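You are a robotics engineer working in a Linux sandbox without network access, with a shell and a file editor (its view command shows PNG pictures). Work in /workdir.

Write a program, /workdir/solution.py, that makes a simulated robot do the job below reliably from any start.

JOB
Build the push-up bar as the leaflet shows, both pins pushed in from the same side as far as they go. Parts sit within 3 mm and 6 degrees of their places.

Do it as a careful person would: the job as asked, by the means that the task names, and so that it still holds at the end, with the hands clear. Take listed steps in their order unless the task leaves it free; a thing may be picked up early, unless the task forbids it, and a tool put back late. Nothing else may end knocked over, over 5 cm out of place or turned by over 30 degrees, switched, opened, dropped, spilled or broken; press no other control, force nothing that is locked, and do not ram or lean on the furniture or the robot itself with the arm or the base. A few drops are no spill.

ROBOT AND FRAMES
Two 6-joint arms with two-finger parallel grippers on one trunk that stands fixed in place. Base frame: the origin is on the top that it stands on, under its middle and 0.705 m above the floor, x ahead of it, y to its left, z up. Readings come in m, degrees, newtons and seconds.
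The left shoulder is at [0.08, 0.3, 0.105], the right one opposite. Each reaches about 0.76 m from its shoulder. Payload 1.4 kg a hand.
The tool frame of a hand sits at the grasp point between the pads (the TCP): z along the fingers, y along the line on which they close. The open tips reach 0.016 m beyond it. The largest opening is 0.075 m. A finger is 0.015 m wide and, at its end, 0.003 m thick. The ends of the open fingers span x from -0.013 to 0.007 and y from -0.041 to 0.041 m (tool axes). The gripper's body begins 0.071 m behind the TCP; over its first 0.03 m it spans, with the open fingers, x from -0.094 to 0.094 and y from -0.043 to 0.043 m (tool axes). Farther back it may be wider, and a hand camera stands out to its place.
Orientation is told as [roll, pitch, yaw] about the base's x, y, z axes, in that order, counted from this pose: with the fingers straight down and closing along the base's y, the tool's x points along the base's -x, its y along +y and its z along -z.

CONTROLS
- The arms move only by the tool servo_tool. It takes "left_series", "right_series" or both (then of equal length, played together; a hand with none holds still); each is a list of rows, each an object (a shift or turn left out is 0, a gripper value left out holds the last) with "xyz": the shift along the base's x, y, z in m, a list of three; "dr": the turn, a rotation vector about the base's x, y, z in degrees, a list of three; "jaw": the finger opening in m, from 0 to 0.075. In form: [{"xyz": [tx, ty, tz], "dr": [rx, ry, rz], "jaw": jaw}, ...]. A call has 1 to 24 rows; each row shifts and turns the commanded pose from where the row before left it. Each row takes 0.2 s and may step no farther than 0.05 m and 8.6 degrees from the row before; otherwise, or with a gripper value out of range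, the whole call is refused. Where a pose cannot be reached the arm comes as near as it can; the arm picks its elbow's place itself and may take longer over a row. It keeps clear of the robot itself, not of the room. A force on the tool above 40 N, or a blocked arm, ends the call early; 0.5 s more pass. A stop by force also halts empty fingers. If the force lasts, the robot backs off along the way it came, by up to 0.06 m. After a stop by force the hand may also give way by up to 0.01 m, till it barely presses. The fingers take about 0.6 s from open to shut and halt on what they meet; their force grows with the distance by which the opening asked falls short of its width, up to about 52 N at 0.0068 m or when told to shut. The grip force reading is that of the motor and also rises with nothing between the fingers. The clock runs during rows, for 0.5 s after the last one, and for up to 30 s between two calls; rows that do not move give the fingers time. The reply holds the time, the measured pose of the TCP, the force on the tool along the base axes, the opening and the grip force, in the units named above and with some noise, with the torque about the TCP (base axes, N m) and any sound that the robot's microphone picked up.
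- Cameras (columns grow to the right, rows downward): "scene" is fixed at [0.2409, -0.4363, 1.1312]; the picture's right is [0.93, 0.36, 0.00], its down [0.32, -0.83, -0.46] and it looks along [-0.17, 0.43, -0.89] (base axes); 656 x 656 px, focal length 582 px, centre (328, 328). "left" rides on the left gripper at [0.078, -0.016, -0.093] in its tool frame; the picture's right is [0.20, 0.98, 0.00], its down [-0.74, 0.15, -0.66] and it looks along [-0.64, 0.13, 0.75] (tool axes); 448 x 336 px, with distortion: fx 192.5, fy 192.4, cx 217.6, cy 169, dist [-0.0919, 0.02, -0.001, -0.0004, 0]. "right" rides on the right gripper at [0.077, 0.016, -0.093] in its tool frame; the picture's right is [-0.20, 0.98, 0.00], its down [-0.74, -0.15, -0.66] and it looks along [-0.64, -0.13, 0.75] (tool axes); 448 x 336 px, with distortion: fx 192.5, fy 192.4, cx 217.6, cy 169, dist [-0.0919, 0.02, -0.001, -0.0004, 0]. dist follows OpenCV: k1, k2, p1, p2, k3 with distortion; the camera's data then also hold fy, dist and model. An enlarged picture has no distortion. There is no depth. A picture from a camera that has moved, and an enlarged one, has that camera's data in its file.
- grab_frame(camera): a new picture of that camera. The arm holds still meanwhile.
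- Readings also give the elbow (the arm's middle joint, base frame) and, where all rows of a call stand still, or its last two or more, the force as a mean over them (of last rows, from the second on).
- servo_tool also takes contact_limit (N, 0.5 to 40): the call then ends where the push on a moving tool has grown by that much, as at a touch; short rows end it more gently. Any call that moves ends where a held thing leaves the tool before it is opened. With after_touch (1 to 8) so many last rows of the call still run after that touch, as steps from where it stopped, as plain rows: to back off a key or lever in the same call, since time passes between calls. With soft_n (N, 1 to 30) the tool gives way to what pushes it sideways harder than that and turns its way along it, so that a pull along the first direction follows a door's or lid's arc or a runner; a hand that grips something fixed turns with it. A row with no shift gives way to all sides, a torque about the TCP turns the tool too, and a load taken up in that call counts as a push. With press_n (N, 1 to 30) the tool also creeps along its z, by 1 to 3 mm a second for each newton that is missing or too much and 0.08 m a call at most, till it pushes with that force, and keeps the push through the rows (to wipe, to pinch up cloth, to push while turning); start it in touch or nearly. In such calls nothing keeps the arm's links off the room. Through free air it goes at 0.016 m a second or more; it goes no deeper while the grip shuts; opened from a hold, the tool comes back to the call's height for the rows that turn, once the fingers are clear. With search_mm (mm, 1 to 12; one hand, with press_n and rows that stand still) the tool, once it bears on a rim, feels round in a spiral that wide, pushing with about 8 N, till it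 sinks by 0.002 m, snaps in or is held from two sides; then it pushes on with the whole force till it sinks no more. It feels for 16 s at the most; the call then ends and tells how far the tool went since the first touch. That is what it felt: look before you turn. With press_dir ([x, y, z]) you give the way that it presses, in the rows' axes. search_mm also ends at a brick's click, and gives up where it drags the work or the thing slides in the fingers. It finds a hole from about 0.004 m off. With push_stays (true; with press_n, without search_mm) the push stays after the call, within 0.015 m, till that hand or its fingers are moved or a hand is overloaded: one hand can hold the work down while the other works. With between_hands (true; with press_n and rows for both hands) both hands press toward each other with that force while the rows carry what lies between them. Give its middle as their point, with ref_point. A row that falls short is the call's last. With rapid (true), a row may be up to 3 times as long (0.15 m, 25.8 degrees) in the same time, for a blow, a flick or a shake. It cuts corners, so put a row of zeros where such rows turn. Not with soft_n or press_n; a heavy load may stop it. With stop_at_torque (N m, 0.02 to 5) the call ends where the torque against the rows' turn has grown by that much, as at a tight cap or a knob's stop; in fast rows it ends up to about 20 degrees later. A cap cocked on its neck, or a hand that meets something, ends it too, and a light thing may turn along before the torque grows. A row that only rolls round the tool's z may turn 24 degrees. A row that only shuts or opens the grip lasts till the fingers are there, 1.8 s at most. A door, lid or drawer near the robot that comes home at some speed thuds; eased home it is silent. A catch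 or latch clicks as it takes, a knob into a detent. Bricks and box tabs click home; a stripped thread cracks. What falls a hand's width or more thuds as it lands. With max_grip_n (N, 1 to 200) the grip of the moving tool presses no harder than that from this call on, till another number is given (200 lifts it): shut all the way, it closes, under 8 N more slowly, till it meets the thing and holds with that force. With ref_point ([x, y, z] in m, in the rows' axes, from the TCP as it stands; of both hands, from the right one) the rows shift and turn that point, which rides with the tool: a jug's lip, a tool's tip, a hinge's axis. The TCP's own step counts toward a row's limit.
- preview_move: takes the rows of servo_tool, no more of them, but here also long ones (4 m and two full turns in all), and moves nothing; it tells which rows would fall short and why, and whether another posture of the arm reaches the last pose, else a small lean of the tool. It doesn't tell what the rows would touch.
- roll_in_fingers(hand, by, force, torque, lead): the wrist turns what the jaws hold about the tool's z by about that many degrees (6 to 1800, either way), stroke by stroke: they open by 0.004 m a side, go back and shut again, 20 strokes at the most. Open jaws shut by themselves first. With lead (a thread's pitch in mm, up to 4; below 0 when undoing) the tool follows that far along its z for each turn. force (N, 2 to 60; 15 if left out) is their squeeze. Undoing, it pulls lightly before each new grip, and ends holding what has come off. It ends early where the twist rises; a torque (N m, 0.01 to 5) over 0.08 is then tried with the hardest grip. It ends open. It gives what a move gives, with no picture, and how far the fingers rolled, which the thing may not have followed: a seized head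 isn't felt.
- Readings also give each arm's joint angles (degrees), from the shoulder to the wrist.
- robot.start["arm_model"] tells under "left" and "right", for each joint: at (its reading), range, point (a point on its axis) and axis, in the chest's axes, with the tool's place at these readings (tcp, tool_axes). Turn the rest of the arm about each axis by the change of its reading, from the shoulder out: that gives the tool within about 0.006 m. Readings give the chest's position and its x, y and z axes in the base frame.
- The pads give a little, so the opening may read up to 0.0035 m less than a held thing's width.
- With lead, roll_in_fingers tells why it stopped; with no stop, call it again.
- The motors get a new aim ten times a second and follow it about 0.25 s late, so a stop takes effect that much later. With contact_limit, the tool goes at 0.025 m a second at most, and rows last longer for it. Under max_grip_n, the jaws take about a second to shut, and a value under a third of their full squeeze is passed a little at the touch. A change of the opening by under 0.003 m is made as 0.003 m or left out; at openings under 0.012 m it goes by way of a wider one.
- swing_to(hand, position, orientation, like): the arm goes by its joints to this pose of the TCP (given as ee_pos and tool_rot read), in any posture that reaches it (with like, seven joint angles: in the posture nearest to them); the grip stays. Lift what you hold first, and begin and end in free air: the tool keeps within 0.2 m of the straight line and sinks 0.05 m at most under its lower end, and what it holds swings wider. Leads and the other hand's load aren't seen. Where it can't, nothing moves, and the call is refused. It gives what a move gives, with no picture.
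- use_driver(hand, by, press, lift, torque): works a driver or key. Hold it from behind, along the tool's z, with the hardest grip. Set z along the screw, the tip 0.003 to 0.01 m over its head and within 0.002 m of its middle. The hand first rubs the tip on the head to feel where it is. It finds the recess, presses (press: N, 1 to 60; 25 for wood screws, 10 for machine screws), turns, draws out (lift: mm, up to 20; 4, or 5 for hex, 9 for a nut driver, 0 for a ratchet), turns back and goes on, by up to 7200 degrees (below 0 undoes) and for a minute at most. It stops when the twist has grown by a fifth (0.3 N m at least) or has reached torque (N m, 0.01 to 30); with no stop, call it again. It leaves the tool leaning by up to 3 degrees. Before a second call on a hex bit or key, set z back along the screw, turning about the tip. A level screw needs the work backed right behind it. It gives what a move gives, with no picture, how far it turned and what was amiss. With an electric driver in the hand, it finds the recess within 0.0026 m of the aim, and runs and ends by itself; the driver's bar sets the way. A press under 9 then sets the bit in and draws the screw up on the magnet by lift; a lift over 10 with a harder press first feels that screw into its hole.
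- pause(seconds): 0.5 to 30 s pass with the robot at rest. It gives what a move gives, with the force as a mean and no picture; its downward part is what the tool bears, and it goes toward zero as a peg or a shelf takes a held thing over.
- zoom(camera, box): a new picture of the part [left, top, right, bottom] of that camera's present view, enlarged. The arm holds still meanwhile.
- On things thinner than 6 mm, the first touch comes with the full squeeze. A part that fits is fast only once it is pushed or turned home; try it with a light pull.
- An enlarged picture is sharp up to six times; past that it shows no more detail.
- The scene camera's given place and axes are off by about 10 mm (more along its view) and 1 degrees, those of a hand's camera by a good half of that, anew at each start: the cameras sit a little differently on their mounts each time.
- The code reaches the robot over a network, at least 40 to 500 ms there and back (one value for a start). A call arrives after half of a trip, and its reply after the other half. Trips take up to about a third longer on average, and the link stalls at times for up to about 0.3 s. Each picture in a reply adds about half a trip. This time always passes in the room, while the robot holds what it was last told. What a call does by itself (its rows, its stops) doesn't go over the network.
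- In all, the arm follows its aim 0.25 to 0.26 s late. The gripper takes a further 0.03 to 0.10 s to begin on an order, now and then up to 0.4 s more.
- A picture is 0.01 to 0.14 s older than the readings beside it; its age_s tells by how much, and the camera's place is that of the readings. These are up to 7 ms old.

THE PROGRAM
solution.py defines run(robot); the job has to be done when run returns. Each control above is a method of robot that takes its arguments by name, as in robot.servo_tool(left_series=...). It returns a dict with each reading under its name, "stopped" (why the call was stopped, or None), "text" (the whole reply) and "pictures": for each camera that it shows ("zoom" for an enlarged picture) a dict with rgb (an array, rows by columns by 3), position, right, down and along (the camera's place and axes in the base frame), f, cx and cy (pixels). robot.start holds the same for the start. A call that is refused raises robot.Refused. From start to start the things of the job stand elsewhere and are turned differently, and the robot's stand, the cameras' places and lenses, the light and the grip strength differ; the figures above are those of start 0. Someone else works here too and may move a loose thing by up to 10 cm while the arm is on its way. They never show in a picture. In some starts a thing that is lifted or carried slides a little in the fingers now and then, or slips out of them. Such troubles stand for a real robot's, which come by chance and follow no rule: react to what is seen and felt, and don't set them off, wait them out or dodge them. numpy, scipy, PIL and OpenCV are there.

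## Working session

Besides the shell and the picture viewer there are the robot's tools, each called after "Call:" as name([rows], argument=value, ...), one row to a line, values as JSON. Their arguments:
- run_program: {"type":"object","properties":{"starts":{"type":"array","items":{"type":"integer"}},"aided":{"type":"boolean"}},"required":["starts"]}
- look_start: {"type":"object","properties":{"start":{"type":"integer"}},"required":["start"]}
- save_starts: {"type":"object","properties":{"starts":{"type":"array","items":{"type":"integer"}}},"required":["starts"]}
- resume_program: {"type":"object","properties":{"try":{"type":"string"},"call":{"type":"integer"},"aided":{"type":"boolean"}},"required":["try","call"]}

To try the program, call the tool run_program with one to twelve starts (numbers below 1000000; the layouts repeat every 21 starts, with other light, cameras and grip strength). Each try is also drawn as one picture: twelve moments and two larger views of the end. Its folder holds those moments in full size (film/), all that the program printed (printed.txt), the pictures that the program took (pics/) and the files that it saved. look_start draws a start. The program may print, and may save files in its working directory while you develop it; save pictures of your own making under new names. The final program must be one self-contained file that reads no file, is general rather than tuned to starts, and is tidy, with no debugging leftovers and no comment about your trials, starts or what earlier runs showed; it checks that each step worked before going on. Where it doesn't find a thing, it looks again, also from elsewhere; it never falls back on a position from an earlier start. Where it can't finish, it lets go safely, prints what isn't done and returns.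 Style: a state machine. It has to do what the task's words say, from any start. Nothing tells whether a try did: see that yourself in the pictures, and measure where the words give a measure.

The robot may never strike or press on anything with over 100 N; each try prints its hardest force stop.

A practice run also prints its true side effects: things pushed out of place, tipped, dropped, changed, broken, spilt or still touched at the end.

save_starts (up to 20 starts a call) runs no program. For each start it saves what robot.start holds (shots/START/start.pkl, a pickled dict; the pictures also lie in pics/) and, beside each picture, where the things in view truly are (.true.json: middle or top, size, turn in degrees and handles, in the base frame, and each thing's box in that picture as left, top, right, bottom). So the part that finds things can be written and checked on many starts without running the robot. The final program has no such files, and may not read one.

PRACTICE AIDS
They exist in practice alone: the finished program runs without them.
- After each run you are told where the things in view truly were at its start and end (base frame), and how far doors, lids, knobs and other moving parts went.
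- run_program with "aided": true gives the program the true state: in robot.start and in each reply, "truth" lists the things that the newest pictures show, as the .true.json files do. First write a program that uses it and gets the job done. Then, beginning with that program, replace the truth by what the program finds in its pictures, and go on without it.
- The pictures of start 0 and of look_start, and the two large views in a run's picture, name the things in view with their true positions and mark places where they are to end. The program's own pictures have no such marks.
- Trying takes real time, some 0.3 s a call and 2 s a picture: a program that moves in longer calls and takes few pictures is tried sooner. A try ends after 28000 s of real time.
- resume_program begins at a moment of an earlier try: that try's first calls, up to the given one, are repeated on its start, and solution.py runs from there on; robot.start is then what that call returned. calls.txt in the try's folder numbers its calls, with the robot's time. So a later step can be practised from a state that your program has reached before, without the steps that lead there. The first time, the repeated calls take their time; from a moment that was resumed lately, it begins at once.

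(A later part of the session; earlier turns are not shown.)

View /workdir/tmp/a.png

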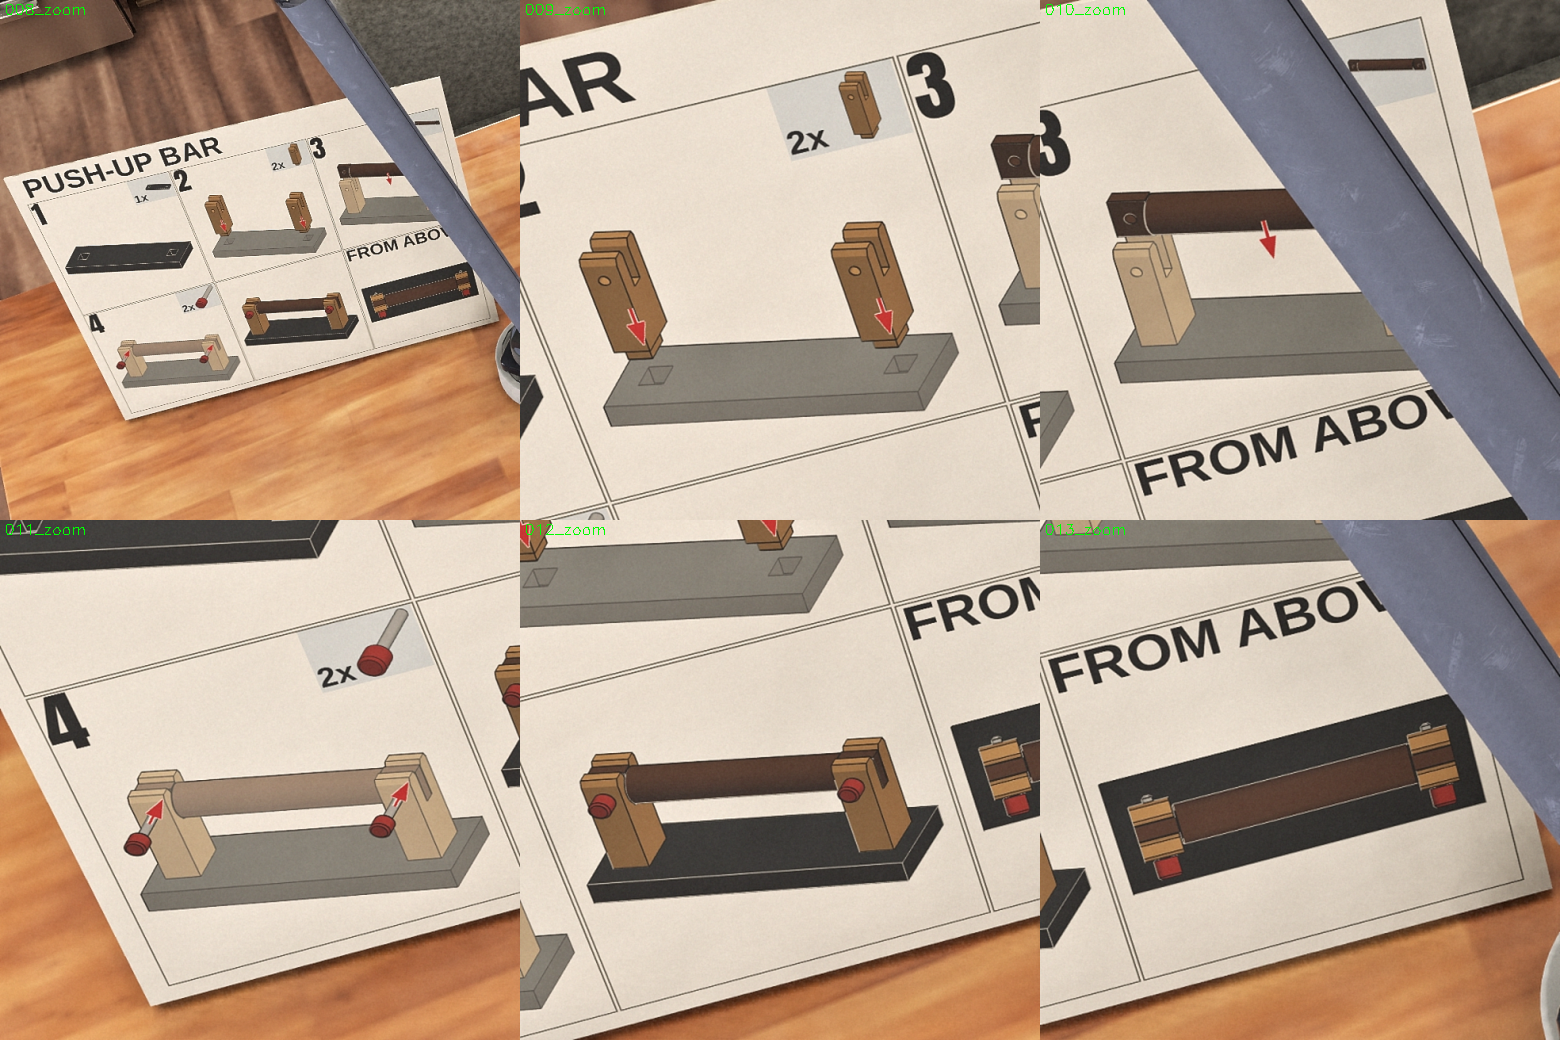

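View /workdir/tmp/b.png

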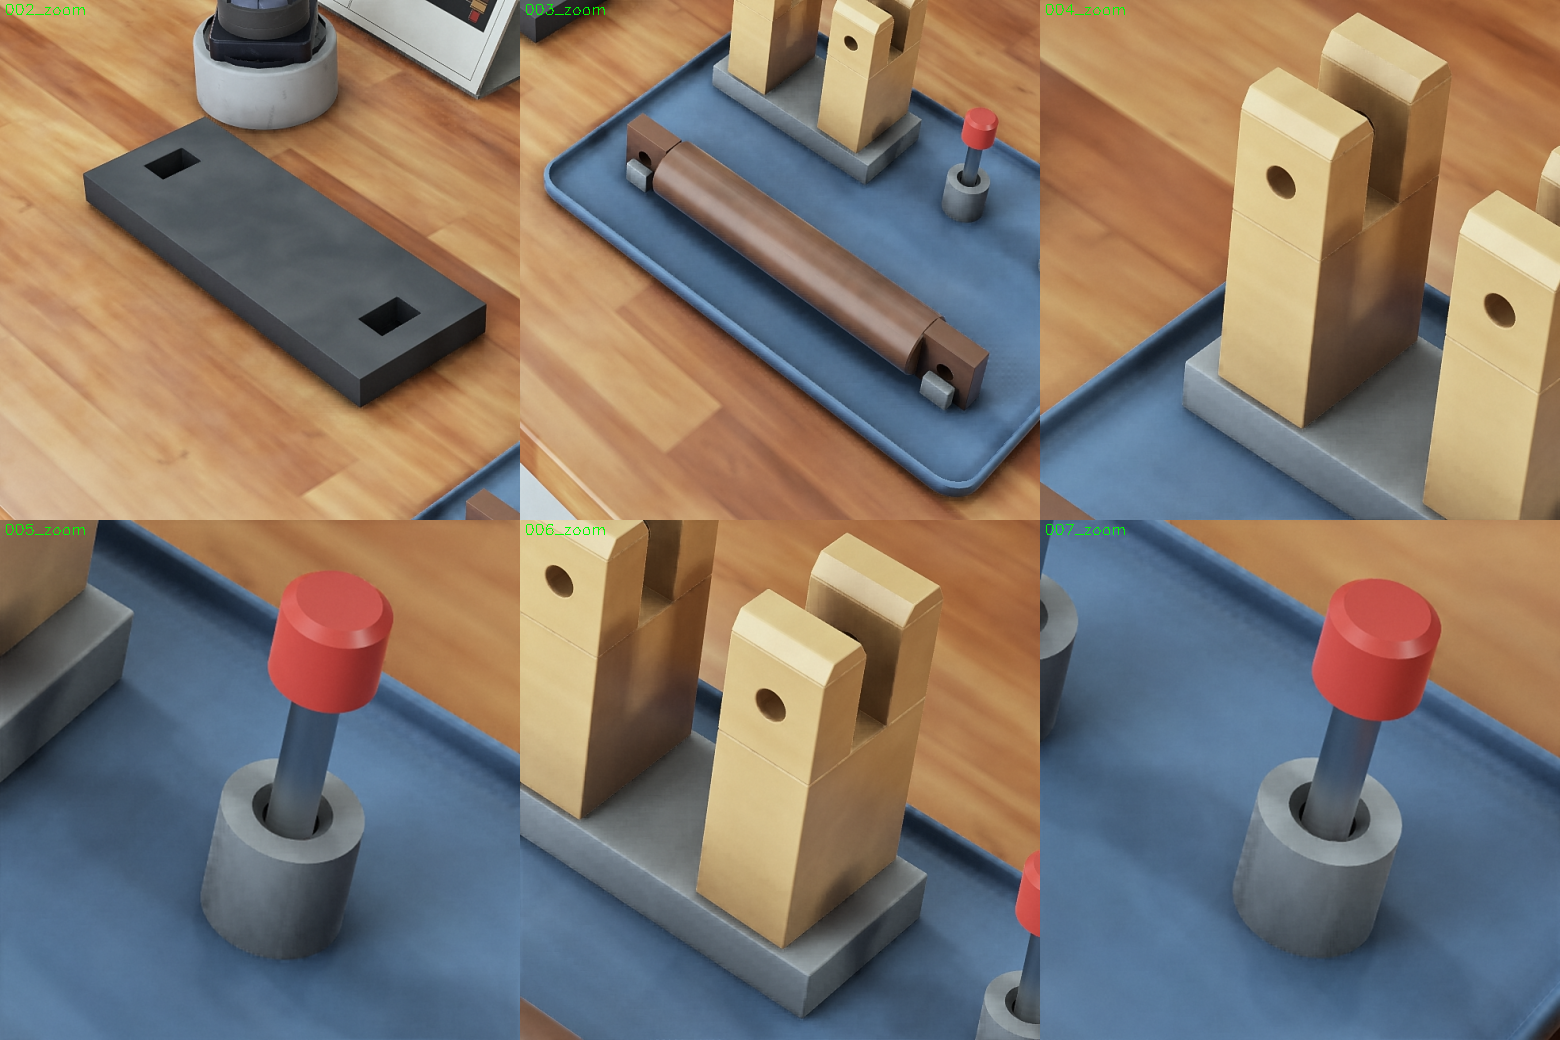

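```bash
cd /workdir; cat > tmp/kin0.py <<'E'
import pickle,numpy as np
from scipy.spatial.transform import Rotation as Ro
np.set_printoptions(precision=4,suppress=True,linewidth=160)
def zero_model(m):
    idx=[0,1,3,4,5,6]
    pts=np.array(m['point'])[idx]+[0,0,0.105]; ax=np.array(m['axis'])[idx]; at=np.array(m['at'])[idx]
    ax/=np.linalg.norm(ax,axis=1)[:,None]
    tcp=np.array(m['tcp'])+[0,0,0.105]; R=np.array(m['tool_axes']).T
    q=np.array([0,0,90,90,90,0.])
    T=np.eye(4); P=[];A=[]
    for i in range(6):
        P.append(T[:3,:3]@pts[i]+T[:3,3]); A.append(T[:3,:3]@ax[i])
        r=Ro.from_rotvec(ax[i]*np.radians(q[i]-at[i])).as_matrix()
        M=np.eye(4); M[:3,:3]=r; M[:3,3]=pts[i]-r@pts[i]; T=T@M
    return np.array(P),np.array(A),T[:3,:3]@tcp+T[:3,3],T[:3,:3]@R
for i in (0,5,7,19):
    s=pickle.load(open(f'shots/{i}/start.pkl','rb'))
    for h in('left','right'):
        P,A,t,R=zero_model(s['arm_model'][h])
        print(i,h,s[h+'_joint angles'],s[h+'_ee_pos'],s[h+'_tool_rot'],s['arm_model'][h]['tcp'])
        if i in(0,7): print(np.hstack([P,A])); print(t); print(R)
E
python3 tmp/kin0.py; python3 - <<'E'
import pickle
for i in range(20):
    s=pickle.load(open(f'/workdir/shots/{i}/start.pkl','rb'))
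    p=s['pictures']['left']; q=s['pictures']['right']
    print(i,s['left_ee_pos'],s['left_tool_rot'],s['left_joint angles'],p['f'],p['fy'],p['cx'],p['cy'],p['dist'][:2],q['f'],q['cx'],p['rgb'].shape)
E
```

```text
0 left [0.7, 24.8, 0.0, 76.2, 78.9, 88.6, 1.2] [0.399, 0.2909, 0.1167] [-1.4, -0.1, 0.4] [0.3991, 0.2908, 0.0118]
[[ 0.06    0.3     0.0641  0.      0.     -1.    ]
 [ 0.08    0.3     0.105  -0.      1.      0.    ]
 [ 0.08    0.3     0.369  -0.      1.      0.    ]
 [ 0.325   0.2999  0.429  -0.      1.      0.    ]
 [ 0.3645  0.3001  0.355   1.      0.     -0.0001]
 [ 0.325   0.3     0.3197  0.0001  0.      1.    ]]
[0.281  0.3    0.1888]
[[-1.     -0.     -0.0001]
 [-0.0001  1.     -0.    ]
 [ 0.0001 -0.     -1.    ]]
0 right [0.7, 25.5, 0.0, 73.9, 81.0, 89.0, 0.9] [0.3993, -0.2926, 0.1227] [1.0, 0.4, -0.2] [0.3993, -0.2925, 0.0178]
[[ 0.06   -0.3     0.0641  0.      0.      1.    ]
 [ 0.08   -0.2999  0.105   0.0001  1.      0.    ]
 [ 0.08   -0.3     0.369   0.0001  1.      0.    ]
 [ 0.325  -0.3     0.429   0.0001  1.      0.    ]
 [ 0.3645 -0.3     0.355  -1.      0.0001 -0.0001]
 [ 0.3251 -0.3     0.3197  0.0001  0.0001 -1.    ]]
[ 0.281  -0.3     0.1887]
[[-1.      0.      0.0001]
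 [ 0.0001  1.      0.0001]
 [-0.      0.0001 -1.    ]]
5 left [0.7, 24.8, 0.0, 78.5, 76.8, 89.0, 0.9] [0.3985, 0.2925, 0.1067] [-1.0, 0.1, 0.2] [0.3985, 0.2924, 0.0017]
5 right [0.5, 25.6, 0.0, 73.7, 80.9, 88.7, -0.1] [0.4006, -0.2933, 0.1223] [1.3, 0.3, 0.7] [0.4005, -0.2932, 0.0174]
7 left [-53.0, 2.0, 0.0, 101.2, 75.6, 90.0, -52.1] [0.1881, 0.5282, 0.1302] [0.9, -0.8, 1.0] [0.1883, 0.5281, 0.0254]
[[ 0.06    0.3     0.0641  0.      0.     -1.    ]
 [ 0.08    0.3     0.105   0.0001  1.      0.    ]
 [ 0.08    0.3     0.3691  0.0001  1.      0.    ]
 [ 0.325   0.2999  0.4291  0.0001  1.     -0.    ]
 [ 0.3645  0.3     0.355   1.     -0.0001  0.0001]
 [ 0.325   0.3     0.3197 -0.0001 -0.      1.    ]]
[0.281  0.3    0.1887]
[[-1.      0.0001  0.0001]
 [ 0.0001  1.      0.    ]
 [-0.0002  0.0001 -1.    ]]
7 right [0.6, 25.1, 0.0, 73.7, 80.9, 88.8, 1.0] [0.4005, -0.292, 0.1257] [1.2, -0.3, -0.4] [0.4005, -0.2922, 0.0205]
[[ 0.06   -0.3     0.0641  0.      0.      1.    ]
 [ 0.08   -0.3     0.105   0.0001  1.      0.    ]
 [ 0.08   -0.3     0.369   0.0001  1.      0.    ]
 [ 0.325  -0.3     0.429   0.0001  1.      0.    ]
 [ 0.3645 -0.3     0.355  -1.      0.0001  0.0001]
 [ 0.325  -0.3     0.3197 -0.0001  0.0001 -1.    ]]
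[ 0.281  -0.3     0.1887]
[[-1.      0.0001 -0.0001]
 [ 0.0001  1.      0.0001]
 [ 0.0002  0.0001 -1.    ]]
19 left [0.6, 25.7, 0.0, 67.1, 87.3, 89.1, 1.1] [0.3974, 0.2927, 0.1506] [-0.9, 0.2, 0.5] [0.3974, 0.2926, 0.0455]
19 right [0.6, 25.3, 0.0, 73.9, 80.9, 88.8, -0.7] [0.3995, -0.2932, 0.1238] [1.2, 0.1, 1.3] [0.3996, -0.2933, 0.0189]
0 [0.399, 0.2909, 0.1167] [-1.4, -0.1, 0.4] [0.7, 24.8, 0.0, 76.2, 78.9, 88.6, 1.2] 192.5 192.4 217.6 169.0 [-0.0919  0.02  ] 192.5 217.6 (336, 448, 3)
1 [0.3997, 0.2918, 0.118] [-1.4, -0.1, 0.3] [0.6, 24.9, 0.0, 75.7, 79.2, 88.6, 0.9] 192.5 192.4 217.6 169.0 [-0.0919  0.02  ] 192.5 217.6 (336, 448, 3)
2 [0.3993, 0.2927, 0.1249] [-1.2, 0.1, 0.4] [0.5, 25.1, 0.0, 73.9, 81.1, 88.8, 0.9] 192.5 192.4 217.6 169.0 [-0.0919  0.02  ] 192.5 217.6 (336, 448, 3)
3 [0.3966, 0.2929, 0.1248] [-0.9, 0.4, 0.5] [0.6, 24.8, 0.0, 74.4, 81.2, 89.1, 1.1] 192.5 192.4 217.6 169.0 [-0.0919  0.02  ] 192.5 217.6 (336, 448, 3)
4 [0.3997, 0.2955, 0.1166] [-0.2, -0.1, 0.7] [0.5, 25.0, 0.0, 76.0, 78.9, 89.8, 1.2] 192.5 192.4 217.6 169.0 [-0.0919  0.02  ] 192.5 217.6 (336, 448, 3)
5 [0.3985, 0.2925, 0.1067] [-1.0, 0.1, 0.2] [0.7, 24.8, 0.0, 78.5, 76.8, 89.0, 0.9] 192.5 192.4 217.6 169.0 [-0.0919  0.02  ] 192.5 217.6 (336, 448, 3)
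6 [0.3996, 0.292, 0.1158] [-1.0, -0.3, 0.4] [0.7, 24.7, 0.0, 76.5, 78.5, 89.0, 1.1] 192.5 192.4 217.6 169.0 [-0.0919  0.02  ] 192.5 217.6 (336, 448, 3)
7 [0.1881, 0.5282, 0.1302] [0.9, -0.8, 1.0] [-53.0, 2.0, 0.0, 101.2, 75.6, 90.0, -52.1] 192.5 192.4 217.6 169.0 [-0.0919  0.02  ] 192.5 217.6 (336, 448, 3)
8 [0.4004, 0.2951, 0.1281] [-1.0, -0.2, -1.0] [0.4, 25.2, 0.0, 72.9, 81.7, 89.0, -0.5] 192.5 192.4 217.6 169.0 [-0.0919  0.02  ] 192.5 217.6 (336, 448, 3)
9 [0.3988, 0.2928, 0.115] [-1.1, 0.1, 0.6] [0.5, 24.9, 0.0, 76.5, 78.7, 88.9, 1.2] 192.5 192.4 217.6 169.0 [-0.0919  0.02  ] 192.5 217.6 (336, 448, 3)
10 [0.4002, 0.2918, 0.1253] [-1.3, -0.3, 0.6] [0.6, 25.0, 0.0, 73.8, 80.8, 88.7, 1.2] 192.5 192.4 217.6 169.0 [-0.0919  0.02  ] 192.5 217.6 (336, 448, 3)
11 [0.4008, 0.2923, 0.114] [-1.2, -0.4, 0.3] [0.6, 24.8, 0.0, 76.6, 78.1, 88.8, 0.9] 192.5 192.4 217.6 169.0 [-0.0919  0.02  ] 192.5 217.6 (336, 448, 3)
12 [0.3998, 0.2922, 0.1279] [-1.1, -0.1, 0.4] [0.7, 25.2, 0.0, 73.0, 81.7, 88.9, 1.1] 192.5 192.4 217.6 169.0 [-0.0919  0.02  ] 192.5 217.6 (336, 448, 3)
13 [0.3986, 0.2926, 0.1251] [-1.0, 0.1, 0.2] [0.7, 25.1, 0.0, 73.9, 81.2, 89.0, 0.9] 192.5 192.4 217.6 169.0 [-0.0919  0.02  ] 192.5 217.6 (336, 448, 3)
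14 [0.4003, 0.2921, 0.1266] [-1.2, -0.1, 0.4] [0.6, 25.2, 0.0, 73.3, 81.4, 88.8, 1.0] 192.5 192.4 217.6 169.0 [-0.0919  0.02  ] 192.5 217.6 (336, 448, 3)
15 [0.3985, 0.2921, 0.1167] [-1.2, 0.0, 0.3] [0.6, 24.8, 0.0, 76.2, 79.0, 88.8, 0.9] 192.5 192.4 217.6 169.0 [-0.0919  0.02  ] 192.5 217.6 (336, 448, 3)
16 [0.3998, 0.2924, 0.1202] [-1.1, -0.2, 0.4] [0.6, 24.9, 0.0, 75.2, 79.7, 88.9, 1.0] 192.5 192.4 217.6 169.0 [-0.0919  0.02  ] 192.5 217.6 (336, 448, 3)
17 [0.3988, 0.2925, 0.1129] [-1.3, -0.1, 0.3] [0.6, 24.7, 0.0, 77.2, 78.0, 88.7, 0.9] 192.5 192.4 217.6 169.0 [-0.0919  0.02  ] 192.5 217.6 (336, 448, 3)
18 [0.4002, 0.2921, 0.1214] [-1.3, -0.3, 0.3] [0.6, 24.9, 0.0, 74.8, 79.9, 88.7, 0.9] 192.5 192.4 217.6 169.0 [-0.0919  0.02  ] 192.5 217.6 (336, 448, 3)
19 [0.3974, 0.2927, 0.1506] [-0.9, 0.2, 0.5] [0.6, 25.7, 0.0, 67.1, 87.3, 89.1, 1.1] 192.5 192.4 217.6 169.0 [-0.0919  0.02  ] 192.5 217.6 (336, 448, 3)
```

```bash
cd /workdir; mkdir -p src; cat > src/kin.py <<'E'
import math
import numpy as np
import cv2
from scipy.spatial.transform import Rotation

# ---------------------------------------------------------------- geometry

EX, EY, EZ = np.eye(3)


def unit(v):
    v = np.asarray(v, float)
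    return v / np.linalg.norm(v)


def rot(vector):
    """Rotation matrix of a rotation vector in radians."""
    return cv2.Rodrigues(np.asarray(vector, float).reshape(3, 1))[0]


def turn(axis, degrees):
    return rot(unit(axis) * math.radians(degrees))


def rotvec(matrix):
    return Rotation.from_matrix(matrix).as_rotvec()


def pose(position=(0, 0, 0), rotation=None):
    out = np.eye(4)
    out[:3, 3] = position
    if rotation is not None:
        out[:3, :3] = rotation
    return out


def inv(t):
    return pose(-t[:3, :3].T @ t[:3, 3], t[:3, :3].T)


def apply(t, points):
    return np.asarray(points, float) @ t[:3, :3].T + t[:3, 3]


def shifted(t, shift):
    return pose(t[:3, 3] + shift, t[:3, :3])


def gap(a, b):
    """Distance in m and angle in degrees between two poses."""
    return (np.linalg.norm(a[:3, 3] - b[:3, 3]),
            math.degrees(np.linalg.norm(rotvec(a[:3, :3] @ b[:3, :3].T))))


def between(a, b, share):
    return pose(a[:3, 3] + share * (b[:3, 3] - a[:3, 3]),
                rot(share * rotvec(b[:3, :3] @ a[:3, :3].T)) @ a[:3, :3])


def heading(t):
    return math.degrees(math.atan2(t[1, 0], t[0, 0]))


# -------------------------------------------------------------- kinematics

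TOOL_DOWN = np.diag([-1.0, 1.0, -1.0])
JOINT_LOW = np.array([-148.0, -88, 2, -88, 2, -118])
JOINT_HIGH = np.array([173.0, 118, 175, 88, 178, 118])
UPPER_ARM, FOREARM, FOREARM_RISE, WRIST_LINK = 0.264, 0.245, 0.06, 0.074
SHOULDER_OUT, SHOULDER_UP = 0.02, 0.105
WRIST_TO_TCP = np.array([0.044, 0.0, 0.1662])
SIDE = {"left": 1.0, "right": -1.0}


def arm_foot(hand):
    return np.array([0.06, 0.3 * SIDE[hand], 0.0])


def forward(hand, q):
    """Tool pose and the points shoulder, elbow, forearm's end and wrist."""
    s = SIDE[hand]
    r = turn(EZ, -s * q[0])
    shoulder = arm_foot(hand) + r @ [SHOULDER_OUT, 0, SHOULDER_UP]
    r = r @ turn(EY, q[1])
    elbow = shoulder + r @ [0, 0, UPPER_ARM]
    r = r @ turn(EY, q[2] - 90)
    end = elbow + r @ [FOREARM, 0, FOREARM_RISE]
    r = r @ turn(EY, q[3] - 90)
    wrist = end + r @ [0, 0, -WRIST_LINK]
    r = r @ turn(EX, s * (q[4] - 90)) @ turn(EZ, s * q[5]) @ TOOL_DOWN
    return pose(wrist + r @ WRIST_TO_TCP, r), (shoulder, elbow, end, wrist)


def inverse(hand, tool):
    """Joint angles for a tool pose (elbow up), or None beyond the arm's length."""
    s = SIDE[hand]
    wrist = tool[:3, 3] - tool[:3, :3] @ WRIST_TO_TCP - arm_foot(hand)
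    bearing = math.degrees(math.atan2(wrist[1], wrist[0]))
    r = turn(EZ, -bearing) @ tool[:3, :3] @ TOOL_DOWN
    pitch = math.atan2(r[0, 2], r[2, 2])
    roll = -math.asin(np.clip(r[1, 2], -1, 1))
    spin = math.atan2(r[1, 0], r[1, 1])
    out = math.hypot(wrist[0], wrist[1]) + WRIST_LINK * math.sin(pitch) - SHOULDER_OUT
    up = wrist[2] + WRIST_LINK * math.cos(pitch) - SHOULDER_UP
    lower = math.hypot(FOREARM, FOREARM_RISE)
    cosine = (out * out + up * up - UPPER_ARM ** 2 - lower ** 2) / (2 * UPPER_ARM * lower)
    if abs(cosine) >= 1:
        return None
    bend = math.acos(cosine)
    q2 = math.atan2(out, up) - math.atan2(lower * math.sin(bend), UPPER_ARM + lower * cosine)
    q3 = bend + math.atan2(FOREARM_RISE, FOREARM)
    q4 = pitch - q2 - q3 + math.pi
    return np.array([-s * bearing, *np.degrees([q2, q3, q4]),
                     90 + s * math.degrees(roll), s * math.degrees(spin)])


def joint_margin(q):
    if q is None:
        return -90.0
    return float(min((q - JOINT_LOW).min(), (JOINT_HIGH - q).min()))


def read_tool(reply, hand):
    rotation = Rotation.from_euler("xyz", reply[hand + "_tool_rot"], degrees=True).as_matrix()
    return pose(reply[hand + "_ee_pos"], rotation @ TOOL_DOWN)


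def read_joints(reply, hand):
    return np.array(reply[hand + "_joint angles"], float)[[0, 1, 3, 4, 5, 6]]

E
cat > tmp/t1.py <<'E'
exec(open('src/kin.py').read())
import pickle
np.set_printoptions(precision=4,suppress=True,linewidth=160)
for i in (0,7,19):
    s=pickle.load(open(f'shots/{i}/start.pkl','rb'))
    for h in SIDE:
        q=read_joints(s,h); T=read_tool(s,h)
        print(gap(forward(h,q)[0],T), inverse(h,T)-q, forward(h,q)[1][1]-s[h+'_elbow'])
        p=s['pictures'][h]; C=pose(p['position'],np.array([p['right'],p['down'],p['along']]).T)
        if i==0: print(inv(T)@C)
rng=np.random.default_rng(0)
for k in range(5):
    q=rng.uniform([-60,0,60,-60,30,-100],[60,60,120,80,150,100])
    for h in SIDE: print(np.abs(inverse(h,forward(h,q)[0])-q).max())
E
python3 tmp/t1.py
```

```text
(np.float64(0.00010748195060207691), 0.1038848409993642) [ 0.0088 -0.032   0.0178 -0.0129  0.0022 -0.0909] [-0.0003  0.0003 -0.0003]
[[ 0.202  -0.7388 -0.643   0.0775]
 [ 0.9794  0.1515  0.1336 -0.0166]
 [-0.0013 -0.6567  0.7542 -0.0936]
 [ 0.      0.      0.      1.    ]]
(np.float64(0.00037184548596797993), 0.016917452729899717) [-0.053  -0.0465  0.0448 -0.0131 -0.0058 -0.0528] [-0.0005 -0.0004  0.0002]
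[[-0.2047 -0.7386 -0.6423  0.0775]
 [ 0.9789 -0.1545 -0.1343  0.0169]
 [-0.     -0.6562  0.7546 -0.0942]
 [ 0.      0.      0.      1.    ]]
(np.float64(0.0005128447416513723), 0.1314598193503099) [-0.1177 -0.0117  0.0908 -0.0807 -0.0787 -0.0106] [-0.0005  0.0004 -0.0004]
(np.float64(0.0002676607382832432), 0.021587744529973914) [ 0.03   -0.0134 -0.0281  0.02    0.0056  0.0302] [ 0.0001  0.0004 -0.    ]
(np.float64(0.00043169299124085487), 0.08276782758536379) [ 0.0451  0.0126  0.0324  0.0369 -0.0038  0.0452] [-0.0004  0.0005 -0.0002]
(np.float64(0.0004520967420915036), 0.014711213430628412) [ 0.0455 -0.0556  0.046   0.0233  0.0012  0.0454] [-0.0002  0.0004 -0.0003]
4.263256414560601e-14
4.263256414560601e-14
3.552713678800501e-15
3.552713678800501e-15
2.353672812205332e-14
2.353672812205332e-14
3.552713678800501e-14
3.552713678800501e-14
2.842170943040401e-14
2.842170943040401e-14
```

```bash
cd /workdir; cat > src/dev.py <<'E'

# ---------------------------------------------------------------- dev helpers
import pickle as _pickle
np.set_printoptions(precision=4, suppress=True, linewidth=200)
class Rec:
    """records every call"""
    def __init__(self, robot):
        self._r = robot; self.start = robot.start; self.Refused = robot.Refused; self.log = [("start", {}, self._strip(robot.start))]
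    def _strip(self, r):
        out = dict(r)
        out["pictures"] = {k: {a: b for a, b in p.items() if a != "rgb"} for k, p in r.get("pictures", {}).items()}
        return out
    def __getattr__(self, name):
        def f(**kw):
            try:
                r = getattr(self._r, name)(**kw)
            except self.Refused as e:
                self.log.append((name, kw, {"refused": str(e)})); raise
            self.log.append((name, kw, self._strip(r)))
            return r
        return f
    def save(self):
        _pickle.dump(self.log, open("log.pkl", "wb"))
def truth(r, name):
    return [o for o in r["truth"] if o["name"] == name]
def tool_frame(yaw, lean=0.0, side=0.0):
    return turn(EZ, yaw) @ turn(EY, -lean) @ turn(EX, side) @ TOOL_DOWN
def rows_between(a, b, step=0.03, ang=7.0, n=None):
    d, t = gap(a, b)
    n = n or max(1, int(math.ceil(max(d / step, t / ang))))
    return [{"xyz": list(map(float, (b[:3, 3] - a[:3, 3]) / n)), "dr": list(map(float, np.degrees(rotvec(b[:3, :3] @ a[:3, :3].T)) / n))} for _ in range(n)]
E
cat > src/e1.py <<'E'

def run(robot):
    robot = Rec(robot)
    try: go(robot)
    finally: robot.save()
def go(robot):
    s = robot.start
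    cmd = read_tool(s, 'left')
    def mv(T, tag='', **kw):
        nonlocal cmd
        rows = rows_between(cmd, T)
        for k in range(0, len(rows), 24):
            r = robot.servo_tool(left_series=rows[k:k+24], **kw)
        cmd = T
        m = read_tool(r, 'left')
        print(tag, 't', r['clock'], 'dpos', (m[:3,3]-T[:3,3])*1000, 'dq', np.round(inverse('left', m)-inverse('left', T),2), 'F', r['left_wrist_force'], r['stopped'], [k for k in r if 'reach' in k])
        return r
    for k in range(2): mv(cmd, 'zero')
    mv(pose(cmd[:3,3]+[0.01,0,0.035], tool_frame(0,5)), 'up')
    mv(pose([0.36,0.2,0.2], tool_frame(0,25)), 'over')
    robot.grab_frame(camera='left'); r=robot.zoom(camera='left', box=[0,0,448,336]); print(r['text'], r['pictures']['zoom']['rgb'].shape)
    so = truth(s,'bar sole')[0]
    H = pose([so['centre'][0],so['centre'][1],0.14], tool_frame(-45,25))
    mv(H,'sole')
    robot.grab_frame(camera='left'); robot.zoom(camera='left', box=[112,40,336,208]); robot.grab_frame(camera='scene')
    for ax in range(3):
        for d in [2]*6+[-2]*12+[2]*6:
            mv(shifted(cmd, np.eye(3)[ax]*d/1000), f'ax{ax} {d}')
    r=robot.pause(seconds=3); print(r['text'])
    for k in range(2): mv(cmd, 'zero')
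E
cat src/kin.py src/dev.py src/e1.py > solution.py
```

```text
(no output)
```

Call:
run_program(starts=[0], aided=true)

```text
start 0: the program ran to its end; ended at 74 s after 85 calls; force stops 0; side effects: none; picture: runs/005_start0/film.png
truly, at the start (base frame, m): bar sole middle [0.178, -0.058, 0.012], turned 48.0 degrees; grip bar middle [0.44, 0.164, 0.022], turned 33.0 degrees; bar upright middle [0.292, 0.2, 0.063], turned 33.0 degrees; locking pin middle [0.414, 0.278, 0.041], turned 33.0 degrees; bar upright middle [0.351, 0.238, 0.063], turned 33.0 degrees; locking pin middle [0.469, 0.314, 0.041], turned 33.0 degrees; bar tray middle [0.41, 0.211, 0.014], turned 33.0 degrees; coffee pad middle [0.371, 0.513, 0.018], turned 135.0 degrees; coffee pad middle [0.371, 0.513, 0.006], turned 135.0 degrees; coffee mill middle [0.516, 0.502, 0.083], turned 45.0 degrees; coffee mill drawer middle [0.532, 0.486, 0.032], slid to 0.0 (shut 0.0, open 0.075); coffee mill crank middle [0.564, 0.549, 0.198], turned to 0.0 degrees (shut 0.0, open 360.0); coffee dripper middle [0.333, 0.626, 0.159], turned -55.0 degrees; coffee carafe middle [0.335, 0.623, 0.058], turned -55.0 degrees; cup of coffee beans middle [0.544, 0.629, 0.035], turned 135.0 degrees; mug middle [0.662, 0.583, 0.046], turned -75.0 degrees
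truly, at the end (base frame, m): bar sole middle [0.178, -0.058, 0.012], turned 48.0 degrees; grip bar middle [0.44, 0.164, 0.022], turned 33.0 degrees; bar upright middle [0.292, 0.2, 0.063], turned 33.0 degrees; locking pin middle [0.414, 0.278, 0.041], turned 33.0 degrees; bar upright middle [0.351, 0.238, 0.063], turned 33.0 degrees; locking pin middle [0.469, 0.314, 0.041], turned 33.0 degrees; bar tray middle [0.41, 0.211, 0.014], turned 33.0 degrees
truly, parts that move: coffee mill drawer slides from 0 (shut) to 75 (open) mm: 0 at the start, 0 to 0 on the way, 0 at the end; coffee mill crank turns from 0 (shut) to 360 (open) degrees: 0 at the start, 0 to 0 on the way, 0 at the end
 -1.12  0.88 -0.53  0.46] F [1.1, -5.1, 2.3] None []
ax2 -2 t 58.0 dpos [-1.8 -0.9 -3.2] dq [ 0.05  1.28 -1.13  1.22 -0.45  0.5 ] F [0.8, -5.0, 2.0] None []
ax2 -2 t 58.8 dpos [-2.  -0.2 -3.4] dq [ 0.04  1.33 -1.18  1.45 -0.46  0.54] F [1.6, -6.5, 2.6] None []
ax2 -2 t 59.7 dpos [-2.  -0.3 -3.8] dq [ 0.05  1.35 -1.12  1.36 -0.46  0.54] F [1.1, -5.4, 2.4] None []
ax2 -2 t 60.5 dpos [-1.8 -0.8 -2.9] dq [ 0.02  1.35 -1.3   1.4  -0.51  0.49] F [0.7, -5.5, 2.8] None []
ax2 -2 t 61.4 dpos [-1.8 -0.6 -3.6] dq [ 0.03  1.43 -1.26  1.42 -0.46  0.53] F [1.0, -5.6, 3.0] None []
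ax2 -2 t 62.2 dpos [-2.  -0.1 -4.2] dq [ 0.05  1.43 -1.14  1.43 -0.45  0.48] F [1.5, -6.5, 2.8] None []
ax2 -2 t 63.0 dpos [-2.1 -0.2 -4. ] dq [ 0.08  1.45 -1.23  1.51 -0.4   0.6 ] F [1.7, -4.6, 2.7] None []
ax2 -2 t 63.9 dpos [-2.1 -0.2 -3.9] dq [ 0.06  1.33 -1.07  1.34 -0.45  0.55] F [1.4, -5.1, 2.7] None []
ax2 2 t 64.7 dpos [-2.  -0.5 -5.8] dq [ 0.06  1.4  -0.72  0.92 -0.45  0.55] F [1.6, -4.8, 1.6] None []
ax2 2 t 65.6 dpos [-1.9 -0.5 -7.8] dq [ 0.04  1.39 -0.26  0.46 -0.46  0.54] F [0.6, -2.5, 0.4] None []
ax2 2 t 66.4 dpos [-1.9 -0.5 -9.7] dq [ 0.04  1.38  0.18  0.03 -0.46  0.54] F [0.5, -0.1, -1.9] None []
ax2 2 t 67.3 dpos [ -1.8  -0.5 -11.5] dq [ 0.05  1.29  0.72 -0.51 -0.41  0.53] F [0.0, -1.1, -2.3] None []
ax2 2 t 68.1 dpos [ -1.9  -0.5 -13.2] dq [ 0.06  1.27  1.14 -0.9  -0.4   0.54] F [-0.7, 1.2, -4.2] None []
ax2 2 t 69.0 dpos [ -1.5  -1.8 -12.4] dq [ 0.05  1.23  1.07 -1.14 -0.41  0.56] F [0.1, 0.9, -4.2] None []
clock: 72.6
left_ee_pos: [0.1767, -0.0597, 0.128]
left_tool_rot: [0.0, -23.8, -44.7]
left_wrist_force: [-1.1, 0.9, -2.9]
left_mean force: [-0.29, 0.8, -3.44]
left_ft_torque: [-0.15, 0.0, 0.01]
left_grip_width: 0.0751
left_gripper_force: 0.1
left_joint angles: [74.0, 12.2, 0.0, 90.6, 56.1, 101.4, 27.2]
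left_elbow: [0.0812, 0.2269, 0.363]
right_ee_pos: [0.3994, -0.2924, 0.1228]
right_tool_rot: [1.0, 0.4, -0.2]
right_wrist_force: [0.1, 0.3, -0.5]
right_mean force: [0.07, 0.0, -0.22]
right_ft_torque: [0.03, -0.03, -0.02]
right_grip_width: 0.0751
right_gripper_force: 0.2
right_joint angles: [0.7, 25.5, 0.0, 73.9, 81.0, 89.0, 0.9]
right_elbow: [0.1941, -0.298, 0.3431]
chest position: [-0.0, -0.0001, 0.1049]
chest axes: [[1.0, 0.0, 0.0], [0.0, 1.0, 0.0], [0.0, 0.0, 1.0]]
zero t 73.5 dpos [ -1.3  -1.8 -11.9] dq [ 0.02  1.24  0.94 -1.03 -0.42  0.53] F [0.5, 0.3, -3.4] None []
zero t 74.3 dpos [ -1.3  -1.9 -11.7] dq [ 0.03  1.26  0.87 -0.98 -0.42  0.53] F [0.4, 0.5, -2.6] None []
```

```bash
cd /workdir; d=$(ls -d runs/* | tail -1); echo $d; ls $d; cat $d/printed.txt
```

```text
runs/005_start0
calls.txt
film
film.png
log.pkl
pics
printed.txt
solution.py
zero t 0.8 dpos [ 0.1 -0.4 -0.1] dq [ 0.06  0.02 -0.01 -0.01  0.    0.06] F [0.1, -0.4, -0.5] None []
zero t 1.7 dpos [ 0.1 -0.4 -0.1] dq [ 0.06  0.02 -0.01 -0.01  0.    0.06] F [0.6, 0.6, -0.2] None []
up t 2.7 dpos [  3.9  -1.3 -12.1] dq [-0.41  1.41  0.87 -1.41 -1.34 -0.21] F [-1.0, 0.7, -2.5] None []
over t 4.2 dpos [-4.5 -1.8 -2.2] dq [-0.3   0.87 -0.8   1.69 -2.12 -1.77] F [4.7, -0.5, 3.2] None []
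0.89 times; it has an f, cx and cy of its own (333, 448, 3)
sole t 7.4 dpos [-1.2  9.3 -2.1] dq [-0.55 -0.82  1.15  0.98 -0.78 -0.24] F [-0.8, 5.5, -2.9] None []
ax0 2 t 9.0 dpos [-2.7  7.6  0.3] dq [-0.23 -0.93  0.81  1.03 -0.66 -0.02] F [-1.5, 6.7, -3.0] None []
ax0 2 t 9.8 dpos [-3.5  7.8 -0.3] dq [-0.13 -0.93  0.93  1.05 -0.63  0.18] F [-1.7, 6.2, -3.1] None []
ax0 2 t 10.7 dpos [-4.6  8.  -0.3] dq [ 0.04 -1.01  1.02  1.11 -0.49  0.53] F [-0.9, 5.4, -3.4] None []
ax0 2 t 11.5 dpos [-6.1  7.4 -0.6] dq [ 0.31 -0.98  1.04  1.1  -0.39  0.78] F [-2.8, 6.1, -3.0] None []
ax0 2 t 12.4 dpos [-7.7  7.4 -0.5] dq [ 0.55 -1.07  1.13  1.15 -0.29  1.01] F [-2.8, 4.8, -2.9] None []
ax0 2 t 13.2 dpos [-6.9  8.1 -0.6] dq [ 0.48 -1.08  1.16  1.23 -0.1   1.05] F [-2.8, 6.9, -3.3] None []
ax0 -2 t 14.1 dpos [-4.9  7.9 -0.5] dq [ 0.18 -0.92  0.94  1.23 -0.21  0.77] F [-1.8, 5.7, -2.4] None []
ax0 -2 t 14.9 dpos [-3.6  7.5 -0.5] dq [ 0.01 -0.85  0.88  1.08 -0.27  0.5 ] F [-1.7, 5.2, -1.8] None []
ax0 -2 t 15.8 dpos [-2.7  7.2 -0.4] dq [-0.12 -0.75  0.75  1.05 -0.4   0.18] F [-1.3, 3.7, -1.3] None []
ax0 -2 t 16.6 dpos [-0.9  7.  -0.3] dq [-0.44 -0.65  0.61  0.98 -0.61 -0.12] F [-0.3, 3.1, -1.5] None []
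ax0 -2 t 17.4 dpos [ 0.6  6.7 -0.1] dq [-0.66 -0.5   0.39  1.01 -0.69 -0.33] F [1.1, 3.3, -1.8] None []
ax0 -2 t 18.3 dpos [ 0.7  6.1 -0.1] dq [-0.66 -0.4   0.28  0.96 -0.81 -0.62] F [0.5, 3.9, -0.6] None []
ax0 -2 t 19.1 dpos [0.6 5.4 0. ] dq [-0.6  -0.36  0.24  0.85 -0.82 -0.77] F [1.0, 2.4, -0.4] None []
ax0 -2 t 20.0 dpos [0.5 4.3 0. ] dq [-0.62 -0.22  0.09  0.76 -1.01 -0.8 ] F [-0.1, 2.4, -0.5] None []
ax0 -2 t 20.8 dpos [ 0.8  3.8 -0.1] dq [-0.68 -0.14  0.02  0.71 -1.09 -0.77] F [-0.3, 1.8, -0.9] None []
ax0 -2 t 21.6 dpos [0.5 3.  0. ] dq [-0.65 -0.05 -0.11  0.68 -1.2  -0.84] F [0.8, 2.0, -0.7] None []
ax0 -2 t 22.5 dpos [0.7 2.2 0. ] dq [-0.68  0.08 -0.26  0.64 -1.31 -0.89] F [0.7, 2.0, -0.2] None []
ax0 -2 t 23.3 dpos [1.1 1.8 0. ] dq [-0.7   0.11 -0.28  0.54 -1.23 -0.83] F [1.4, -0.5, 1.9] None []
ax0 2 t 24.2 dpos [-0.7  1.8  0. ] dq [-0.41  0.03 -0.19  0.59 -1.13 -0.56] F [-0.2, 1.0, 0.6] None []
ax0 2 t 25.0 dpos [-2.5  1.9  0. ] dq [-0.13 -0.08 -0.07  0.63 -1.02 -0.29] F [0.2, 1.3, 0.1] None []
ax0 2 t 25.9 dpos [-3.3  2.3  0. ] dq [ 0.03 -0.13 -0.01  0.76 -0.8   0.07] F [0.5, 0.6, -0.6] None []
ax0 2 t 26.7 dpos [-4.5  2.2 -0.2] dq [ 0.23 -0.17  0.08  0.75 -0.72  0.25] F [-1.3, 2.2, 0.1] None []
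ax0 2 t 27.6 dpos [-6.2  2.2 -0.2] dq [ 0.5  -0.26  0.18  0.79 -0.62  0.51] F [-1.7, 2.4, -1.7] None []
ax0 2 t 28.4 dpos [-6.6  3.  -0.1] dq [ 0.54 -0.43  0.35  0.85 -0.49  0.84] F [-1.6, 2.4, -1.7] None []
ax1 2 t 29.2 dpos [-6.4  1.1  0. ] dq [ 0.6  -0.   -0.19  0.97 -0.47  0.89] F [-0.9, 0.6, 0.4] None []
ax1 2 t 30.1 dpos [-5.2 -0.6  0.1] dq [ 0.5   0.45 -0.75  1.1  -0.43  0.98] F [-0.8, -2.1, 1.1] None []
ax1 2 t 30.9 dpos [-5.2 -2.4  0.1] dq [ 0.58  0.84 -1.21  1.19 -0.4   1.06] F [-0.2, -4.9, 2.8] None []
ax1 2 t 31.8 dpos [-4.4 -2.2 -2.3] dq [ 0.47  1.26 -1.25  1.27 -0.39  0.96] F [0.1, -5.4, 2.9] None []
ax1 2 t 32.6 dpos [-4.3 -2.7 -4.5] dq [ 0.49  1.68 -1.3   1.26 -0.38  0.95] F [0.4, -5.6, 2.8] None []
ax1 2 t 33.5 dpos [-4.3 -3.3 -6.1] dq [ 0.56  2.05 -1.41  1.29 -0.26  1.07] F [0.4, -7.5, 2.5] None []
ax1 -2 t 34.3 dpos [-4.2 -1.3 -6.1] dq [ 0.42  1.7  -1.04  1.32 -0.36  0.96] F [-0.4, -5.3, 1.7] None []
ax1 -2 t 35.2 dpos [-4.2  0.7 -6.2] dq [ 0.33  1.27 -0.51  1.21 -0.4   0.87] F [0.5, -4.7, 1.6] None []
ax1 -2 t 36.0 dpos [-4.2  2.6 -6.2] dq [ 0.24  0.86 -0.03  1.12 -0.43  0.78] F [-0.1, -0.9, -1.4] None []
ax1 -2 t 36.9 dpos [-4.1  4.6 -6.2] dq [ 0.13  0.44  0.48  1.02 -0.47  0.68] F [0.6, 1.4, -2.5] None []
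ax1 -2 t 37.7 dpos [-4.2  6.3 -5.9] dq [ 0.09 -0.01  0.97  0.88 -0.44  0.63] F [-1.1, 4.0, -3.6] None []
ax1 -2 t 38.6 dpos [-3.8  6.3 -3.2] dq [-0.   -0.44  0.95  0.8  -0.56  0.44] F [-1.6, 5.0, -2.5] None []
ax1 -2 t 39.4 dpos [-3.6  6.6 -1.1] dq [-0.03 -0.88  1.09  0.65 -0.53  0.42] F [-2.0, 6.0, -2.4] None []
ax1 -2 t 40.2 dpos [-3.2  5.7  0.6] dq [-0.05 -0.97  0.9   0.59 -0.55  0.42] F [-2.3, 6.3, -3.0] None []
ax1 -2 t 41.1 dpos [-2.9  6.3 -0.2] dq [-0.13 -1.11  1.26  0.33 -0.61  0.25] F [-1.3, 7.2, -3.7] None []
ax1 -2 t 41.9 dpos [-3.1  6.1  0.3] dq [-0.07 -1.15  1.23  0.33 -0.54  0.3 ] F [-2.1, 5.9, -3.6] None []
ax1 -2 t 42.8 dpos [-2.3  4.9  1.5] dq [-0.17 -1.09  0.95  0.26 -0.67  0.14] F [-0.8, 6.6, -3.6] None []
ax1 -2 t 43.6 dpos [-2.   5.6  0.6] dq [-0.23 -1.12  1.16  0.19 -0.65  0.11] F [-1.2, 6.9, -3.9] None []
ax1 2 t 44.5 dpos [-1.5  2.2  1.7] dq [-0.17 -0.67  0.43  0.12 -0.67  0.09] F [0.1, 3.9, -1.2] None []
ax1 2 t 45.3 dpos [-1.5  0.2  1.8] dq [-0.09 -0.23 -0.14  0.26 -0.63  0.18] F [0.4, 2.5, -0.8] None []
ax1 2 t 46.2 dpos [-1.1 -1.6  1.8] dq [-0.06  0.2  -0.67  0.39 -0.59  0.29] F [0.4, -1.2, 1.0] None []
ax1 2 t 47.0 dpos [-1.1 -3.5  1.8] dq [ 0.02  0.61 -1.17  0.5  -0.56  0.37] F [1.2, -2.9, 2.8] None []
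ax1 2 t 47.9 dpos [-1.  -3.2 -1.1] dq [-0.    1.06 -1.18  0.65 -0.53  0.47] F [0.1, -3.8, 1.6] None []
ax1 2 t 48.7 dpos [-0.8 -4.  -2.4] dq [ 0.04  1.49 -1.45  0.77 -0.42  0.56] F [1.7, -5.1, 2.5] None []
ax2 2 t 49.5 dpos [-0.6 -3.8 -4.4] dq [-0.    1.43 -0.93  0.3  -0.44  0.53] F [0.4, -5.2, 1.6] None []
ax2 2 t 50.4 dpos [-0.5 -3.7 -6.3] dq [-0.02  1.39 -0.44 -0.15 -0.44  0.51] F [1.4, -3.1, 0.0] None []
ax2 2 t 51.2 dpos [-0.4 -3.7 -8.2] dq [-0.04  1.36  0.03 -0.59 -0.45  0.49] F [0.1, -1.9, -0.9] None []
ax2 2 t 52.1 dpos [ -0.8  -3.8 -10.1] dq [ 0.02  1.31  0.51 -1.04 -0.47  0.45] F [0.3, 0.6, -2.6] None []
ax2 2 t 52.9 dpos [ -1.3  -2.3 -12.2] dq [ 0.05  1.26  0.99 -1.09 -0.42  0.55] F [0.7, 1.6, -3.5] None []
ax2 2 t 53.8 dpos [ -1.4  -2.6 -11.3] dq [ 0.06  1.18  0.9  -1.06 -0.46  0.53] F [0.3, 1.6, -3.8] None []
ax2 -2 t 54.6 dpos [-1.6 -2.3 -9.2] dq [ 0.05  1.23  0.35 -0.49 -0.54  0.44] F [0.3, -0.1, -1.3] None []
ax2 -2 t 55.4 dpos [-1.2 -2.2 -7.2] dq [-0.01  1.28 -0.17 -0.01 -0.53  0.48] F [0.7, -1.4, -0.4] None []
ax2 -2 t 56.3 dpos [-1.4 -2.2 -5.2] dq [ 0.02  1.3  -0.65  0.46 -0.52  0.51] F [0.5, -4.5, 1.6] None []
ax2 -2 t 57.1 dpos [-1.1 -2.1 -3.3] dq [-0.03  1.33 -1.12  0.88 -0.53  0.46] F [1.1, -5.1, 2.3] None []
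ax2 -2 t 58.0 dpos [-1.8 -0.9 -3.2] dq [ 0.05  1.28 -1.13  1.22 -0.45  0.5 ] F [0.8, -5.0, 2.0] None []
ax2 -2 t 58.8 dpos [-2.  -0.2 -3.4] dq [ 0.04  1.33 -1.18  1.45 -0.46  0.54] F [1.6, -6.5, 2.6] None []
ax2 -2 t 59.7 dpos [-2.  -0.3 -3.8] dq [ 0.05  1.35 -1.12  1.36 -0.46  0.54] F [1.1, -5.4, 2.4] None []
ax2 -2 t 60.5 dpos [-1.8 -0.8 -2.9] dq [ 0.02  1.35 -1.3   1.4  -0.51  0.49] F [0.7, -5.5, 2.8] None []
ax2 -2 t 61.4 dpos [-1.8 -0.6 -3.6] dq [ 0.03  1.43 -1.26  1.42 -0.46  0.53] F [1.0, -5.6, 3.0] None []
ax2 -2 t 62.2 dpos [-2.  -0.1 -4.2] dq [ 0.05  1.43 -1.14  1.43 -0.45  0.48] F [1.5, -6.5, 2.8] None []
ax2 -2 t 63.0 dpos [-2.1 -0.2 -4. ] dq [ 0.08  1.45 -1.23  1.51 -0.4   0.6 ] F [1.7, -4.6, 2.7] None []
ax2 -2 t 63.9 dpos [-2.1 -0.2 -3.9] dq [ 0.06  1.33 -1.07  1.34 -0.45  0.55] F [1.4, -5.1, 2.7] None []
ax2 2 t 64.7 dpos [-2.  -0.5 -5.8] dq [ 0.06  1.4  -0.72  0.92 -0.45  0.55] F [1.6, -4.8, 1.6] None []
ax2 2 t 65.6 dpos [-1.9 -0.5 -7.8] dq [ 0.04  1.39 -0.26  0.46 -0.46  0.54] F [0.6, -2.5, 0.4] None []
ax2 2 t 66.4 dpos [-1.9 -0.5 -9.7] dq [ 0.04  1.38  0.18  0.03 -0.46  0.54] F [0.5, -0.1, -1.9] None []
ax2 2 t 67.3 dpos [ -1.8  -0.5 -11.5] dq [ 0.05  1.29  0.72 -0.51 -0.41  0.53] F [0.0, -1.1, -2.3] None []
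ax2 2 t 68.1 dpos [ -1.9  -0.5 -13.2] dq [ 0.06  1.27  1.14 -0.9  -0.4   0.54] F [-0.7, 1.2, -4.2] None []
ax2 2 t 69.0 dpos [ -1.5  -1.8 -12.4] dq [ 0.05  1.23  1.07 -1.14 -0.41  0.56] F [0.1, 0.9, -4.2] None []
clock: 72.6
left_ee_pos: [0.1767, -0.0597, 0.128]
left_tool_rot: [0.0, -23.8, -44.7]
left_wrist_force: [-1.1, 0.9, -2.9]
left_mean force: [-0.29, 0.8, -3.44]
left_ft_torque: [-0.15, 0.0, 0.01]
left_grip_width: 0.0751
left_gripper_force: 0.1
left_joint angles: [74.0, 12.2, 0.0, 90.6, 56.1, 101.4, 27.2]
left_elbow: [0.0812, 0.2269, 0.363]
right_ee_pos: [0.3994, -0.2924, 0.1228]
right_tool_rot: [1.0, 0.4, -0.2]
right_wrist_force: [0.1, 0.3, -0.5]
right_mean force: [0.07, 0.0, -0.22]
right_ft_torque: [0.03, -0.03, -0.02]
right_grip_width: 0.0751
right_gripper_force: 0.2
right_joint angles: [0.7, 25.5, 0.0, 73.9, 81.0, 89.0, 0.9]
right_elbow: [0.1941, -0.298, 0.3431]
chest position: [-0.0, -0.0001, 0.1049]
chest axes: [[1.0, 0.0, 0.0], [0.0, 1.0, 0.0], [0.0, 0.0, 1.0]]
zero t 73.5 dpos [ -1.3  -1.8 -11.9] dq [ 0.02  1.24  0.94 -1.03 -0.42  0.53] F [0.5, 0.3, -3.4] None []
zero t 74.3 dpos [ -1.3  -1.9 -11.7] dq [ 0.03  1.26  0.87 -0.98 -0.42  0.53] F [0.4, 0.5, -2.6] None []
```

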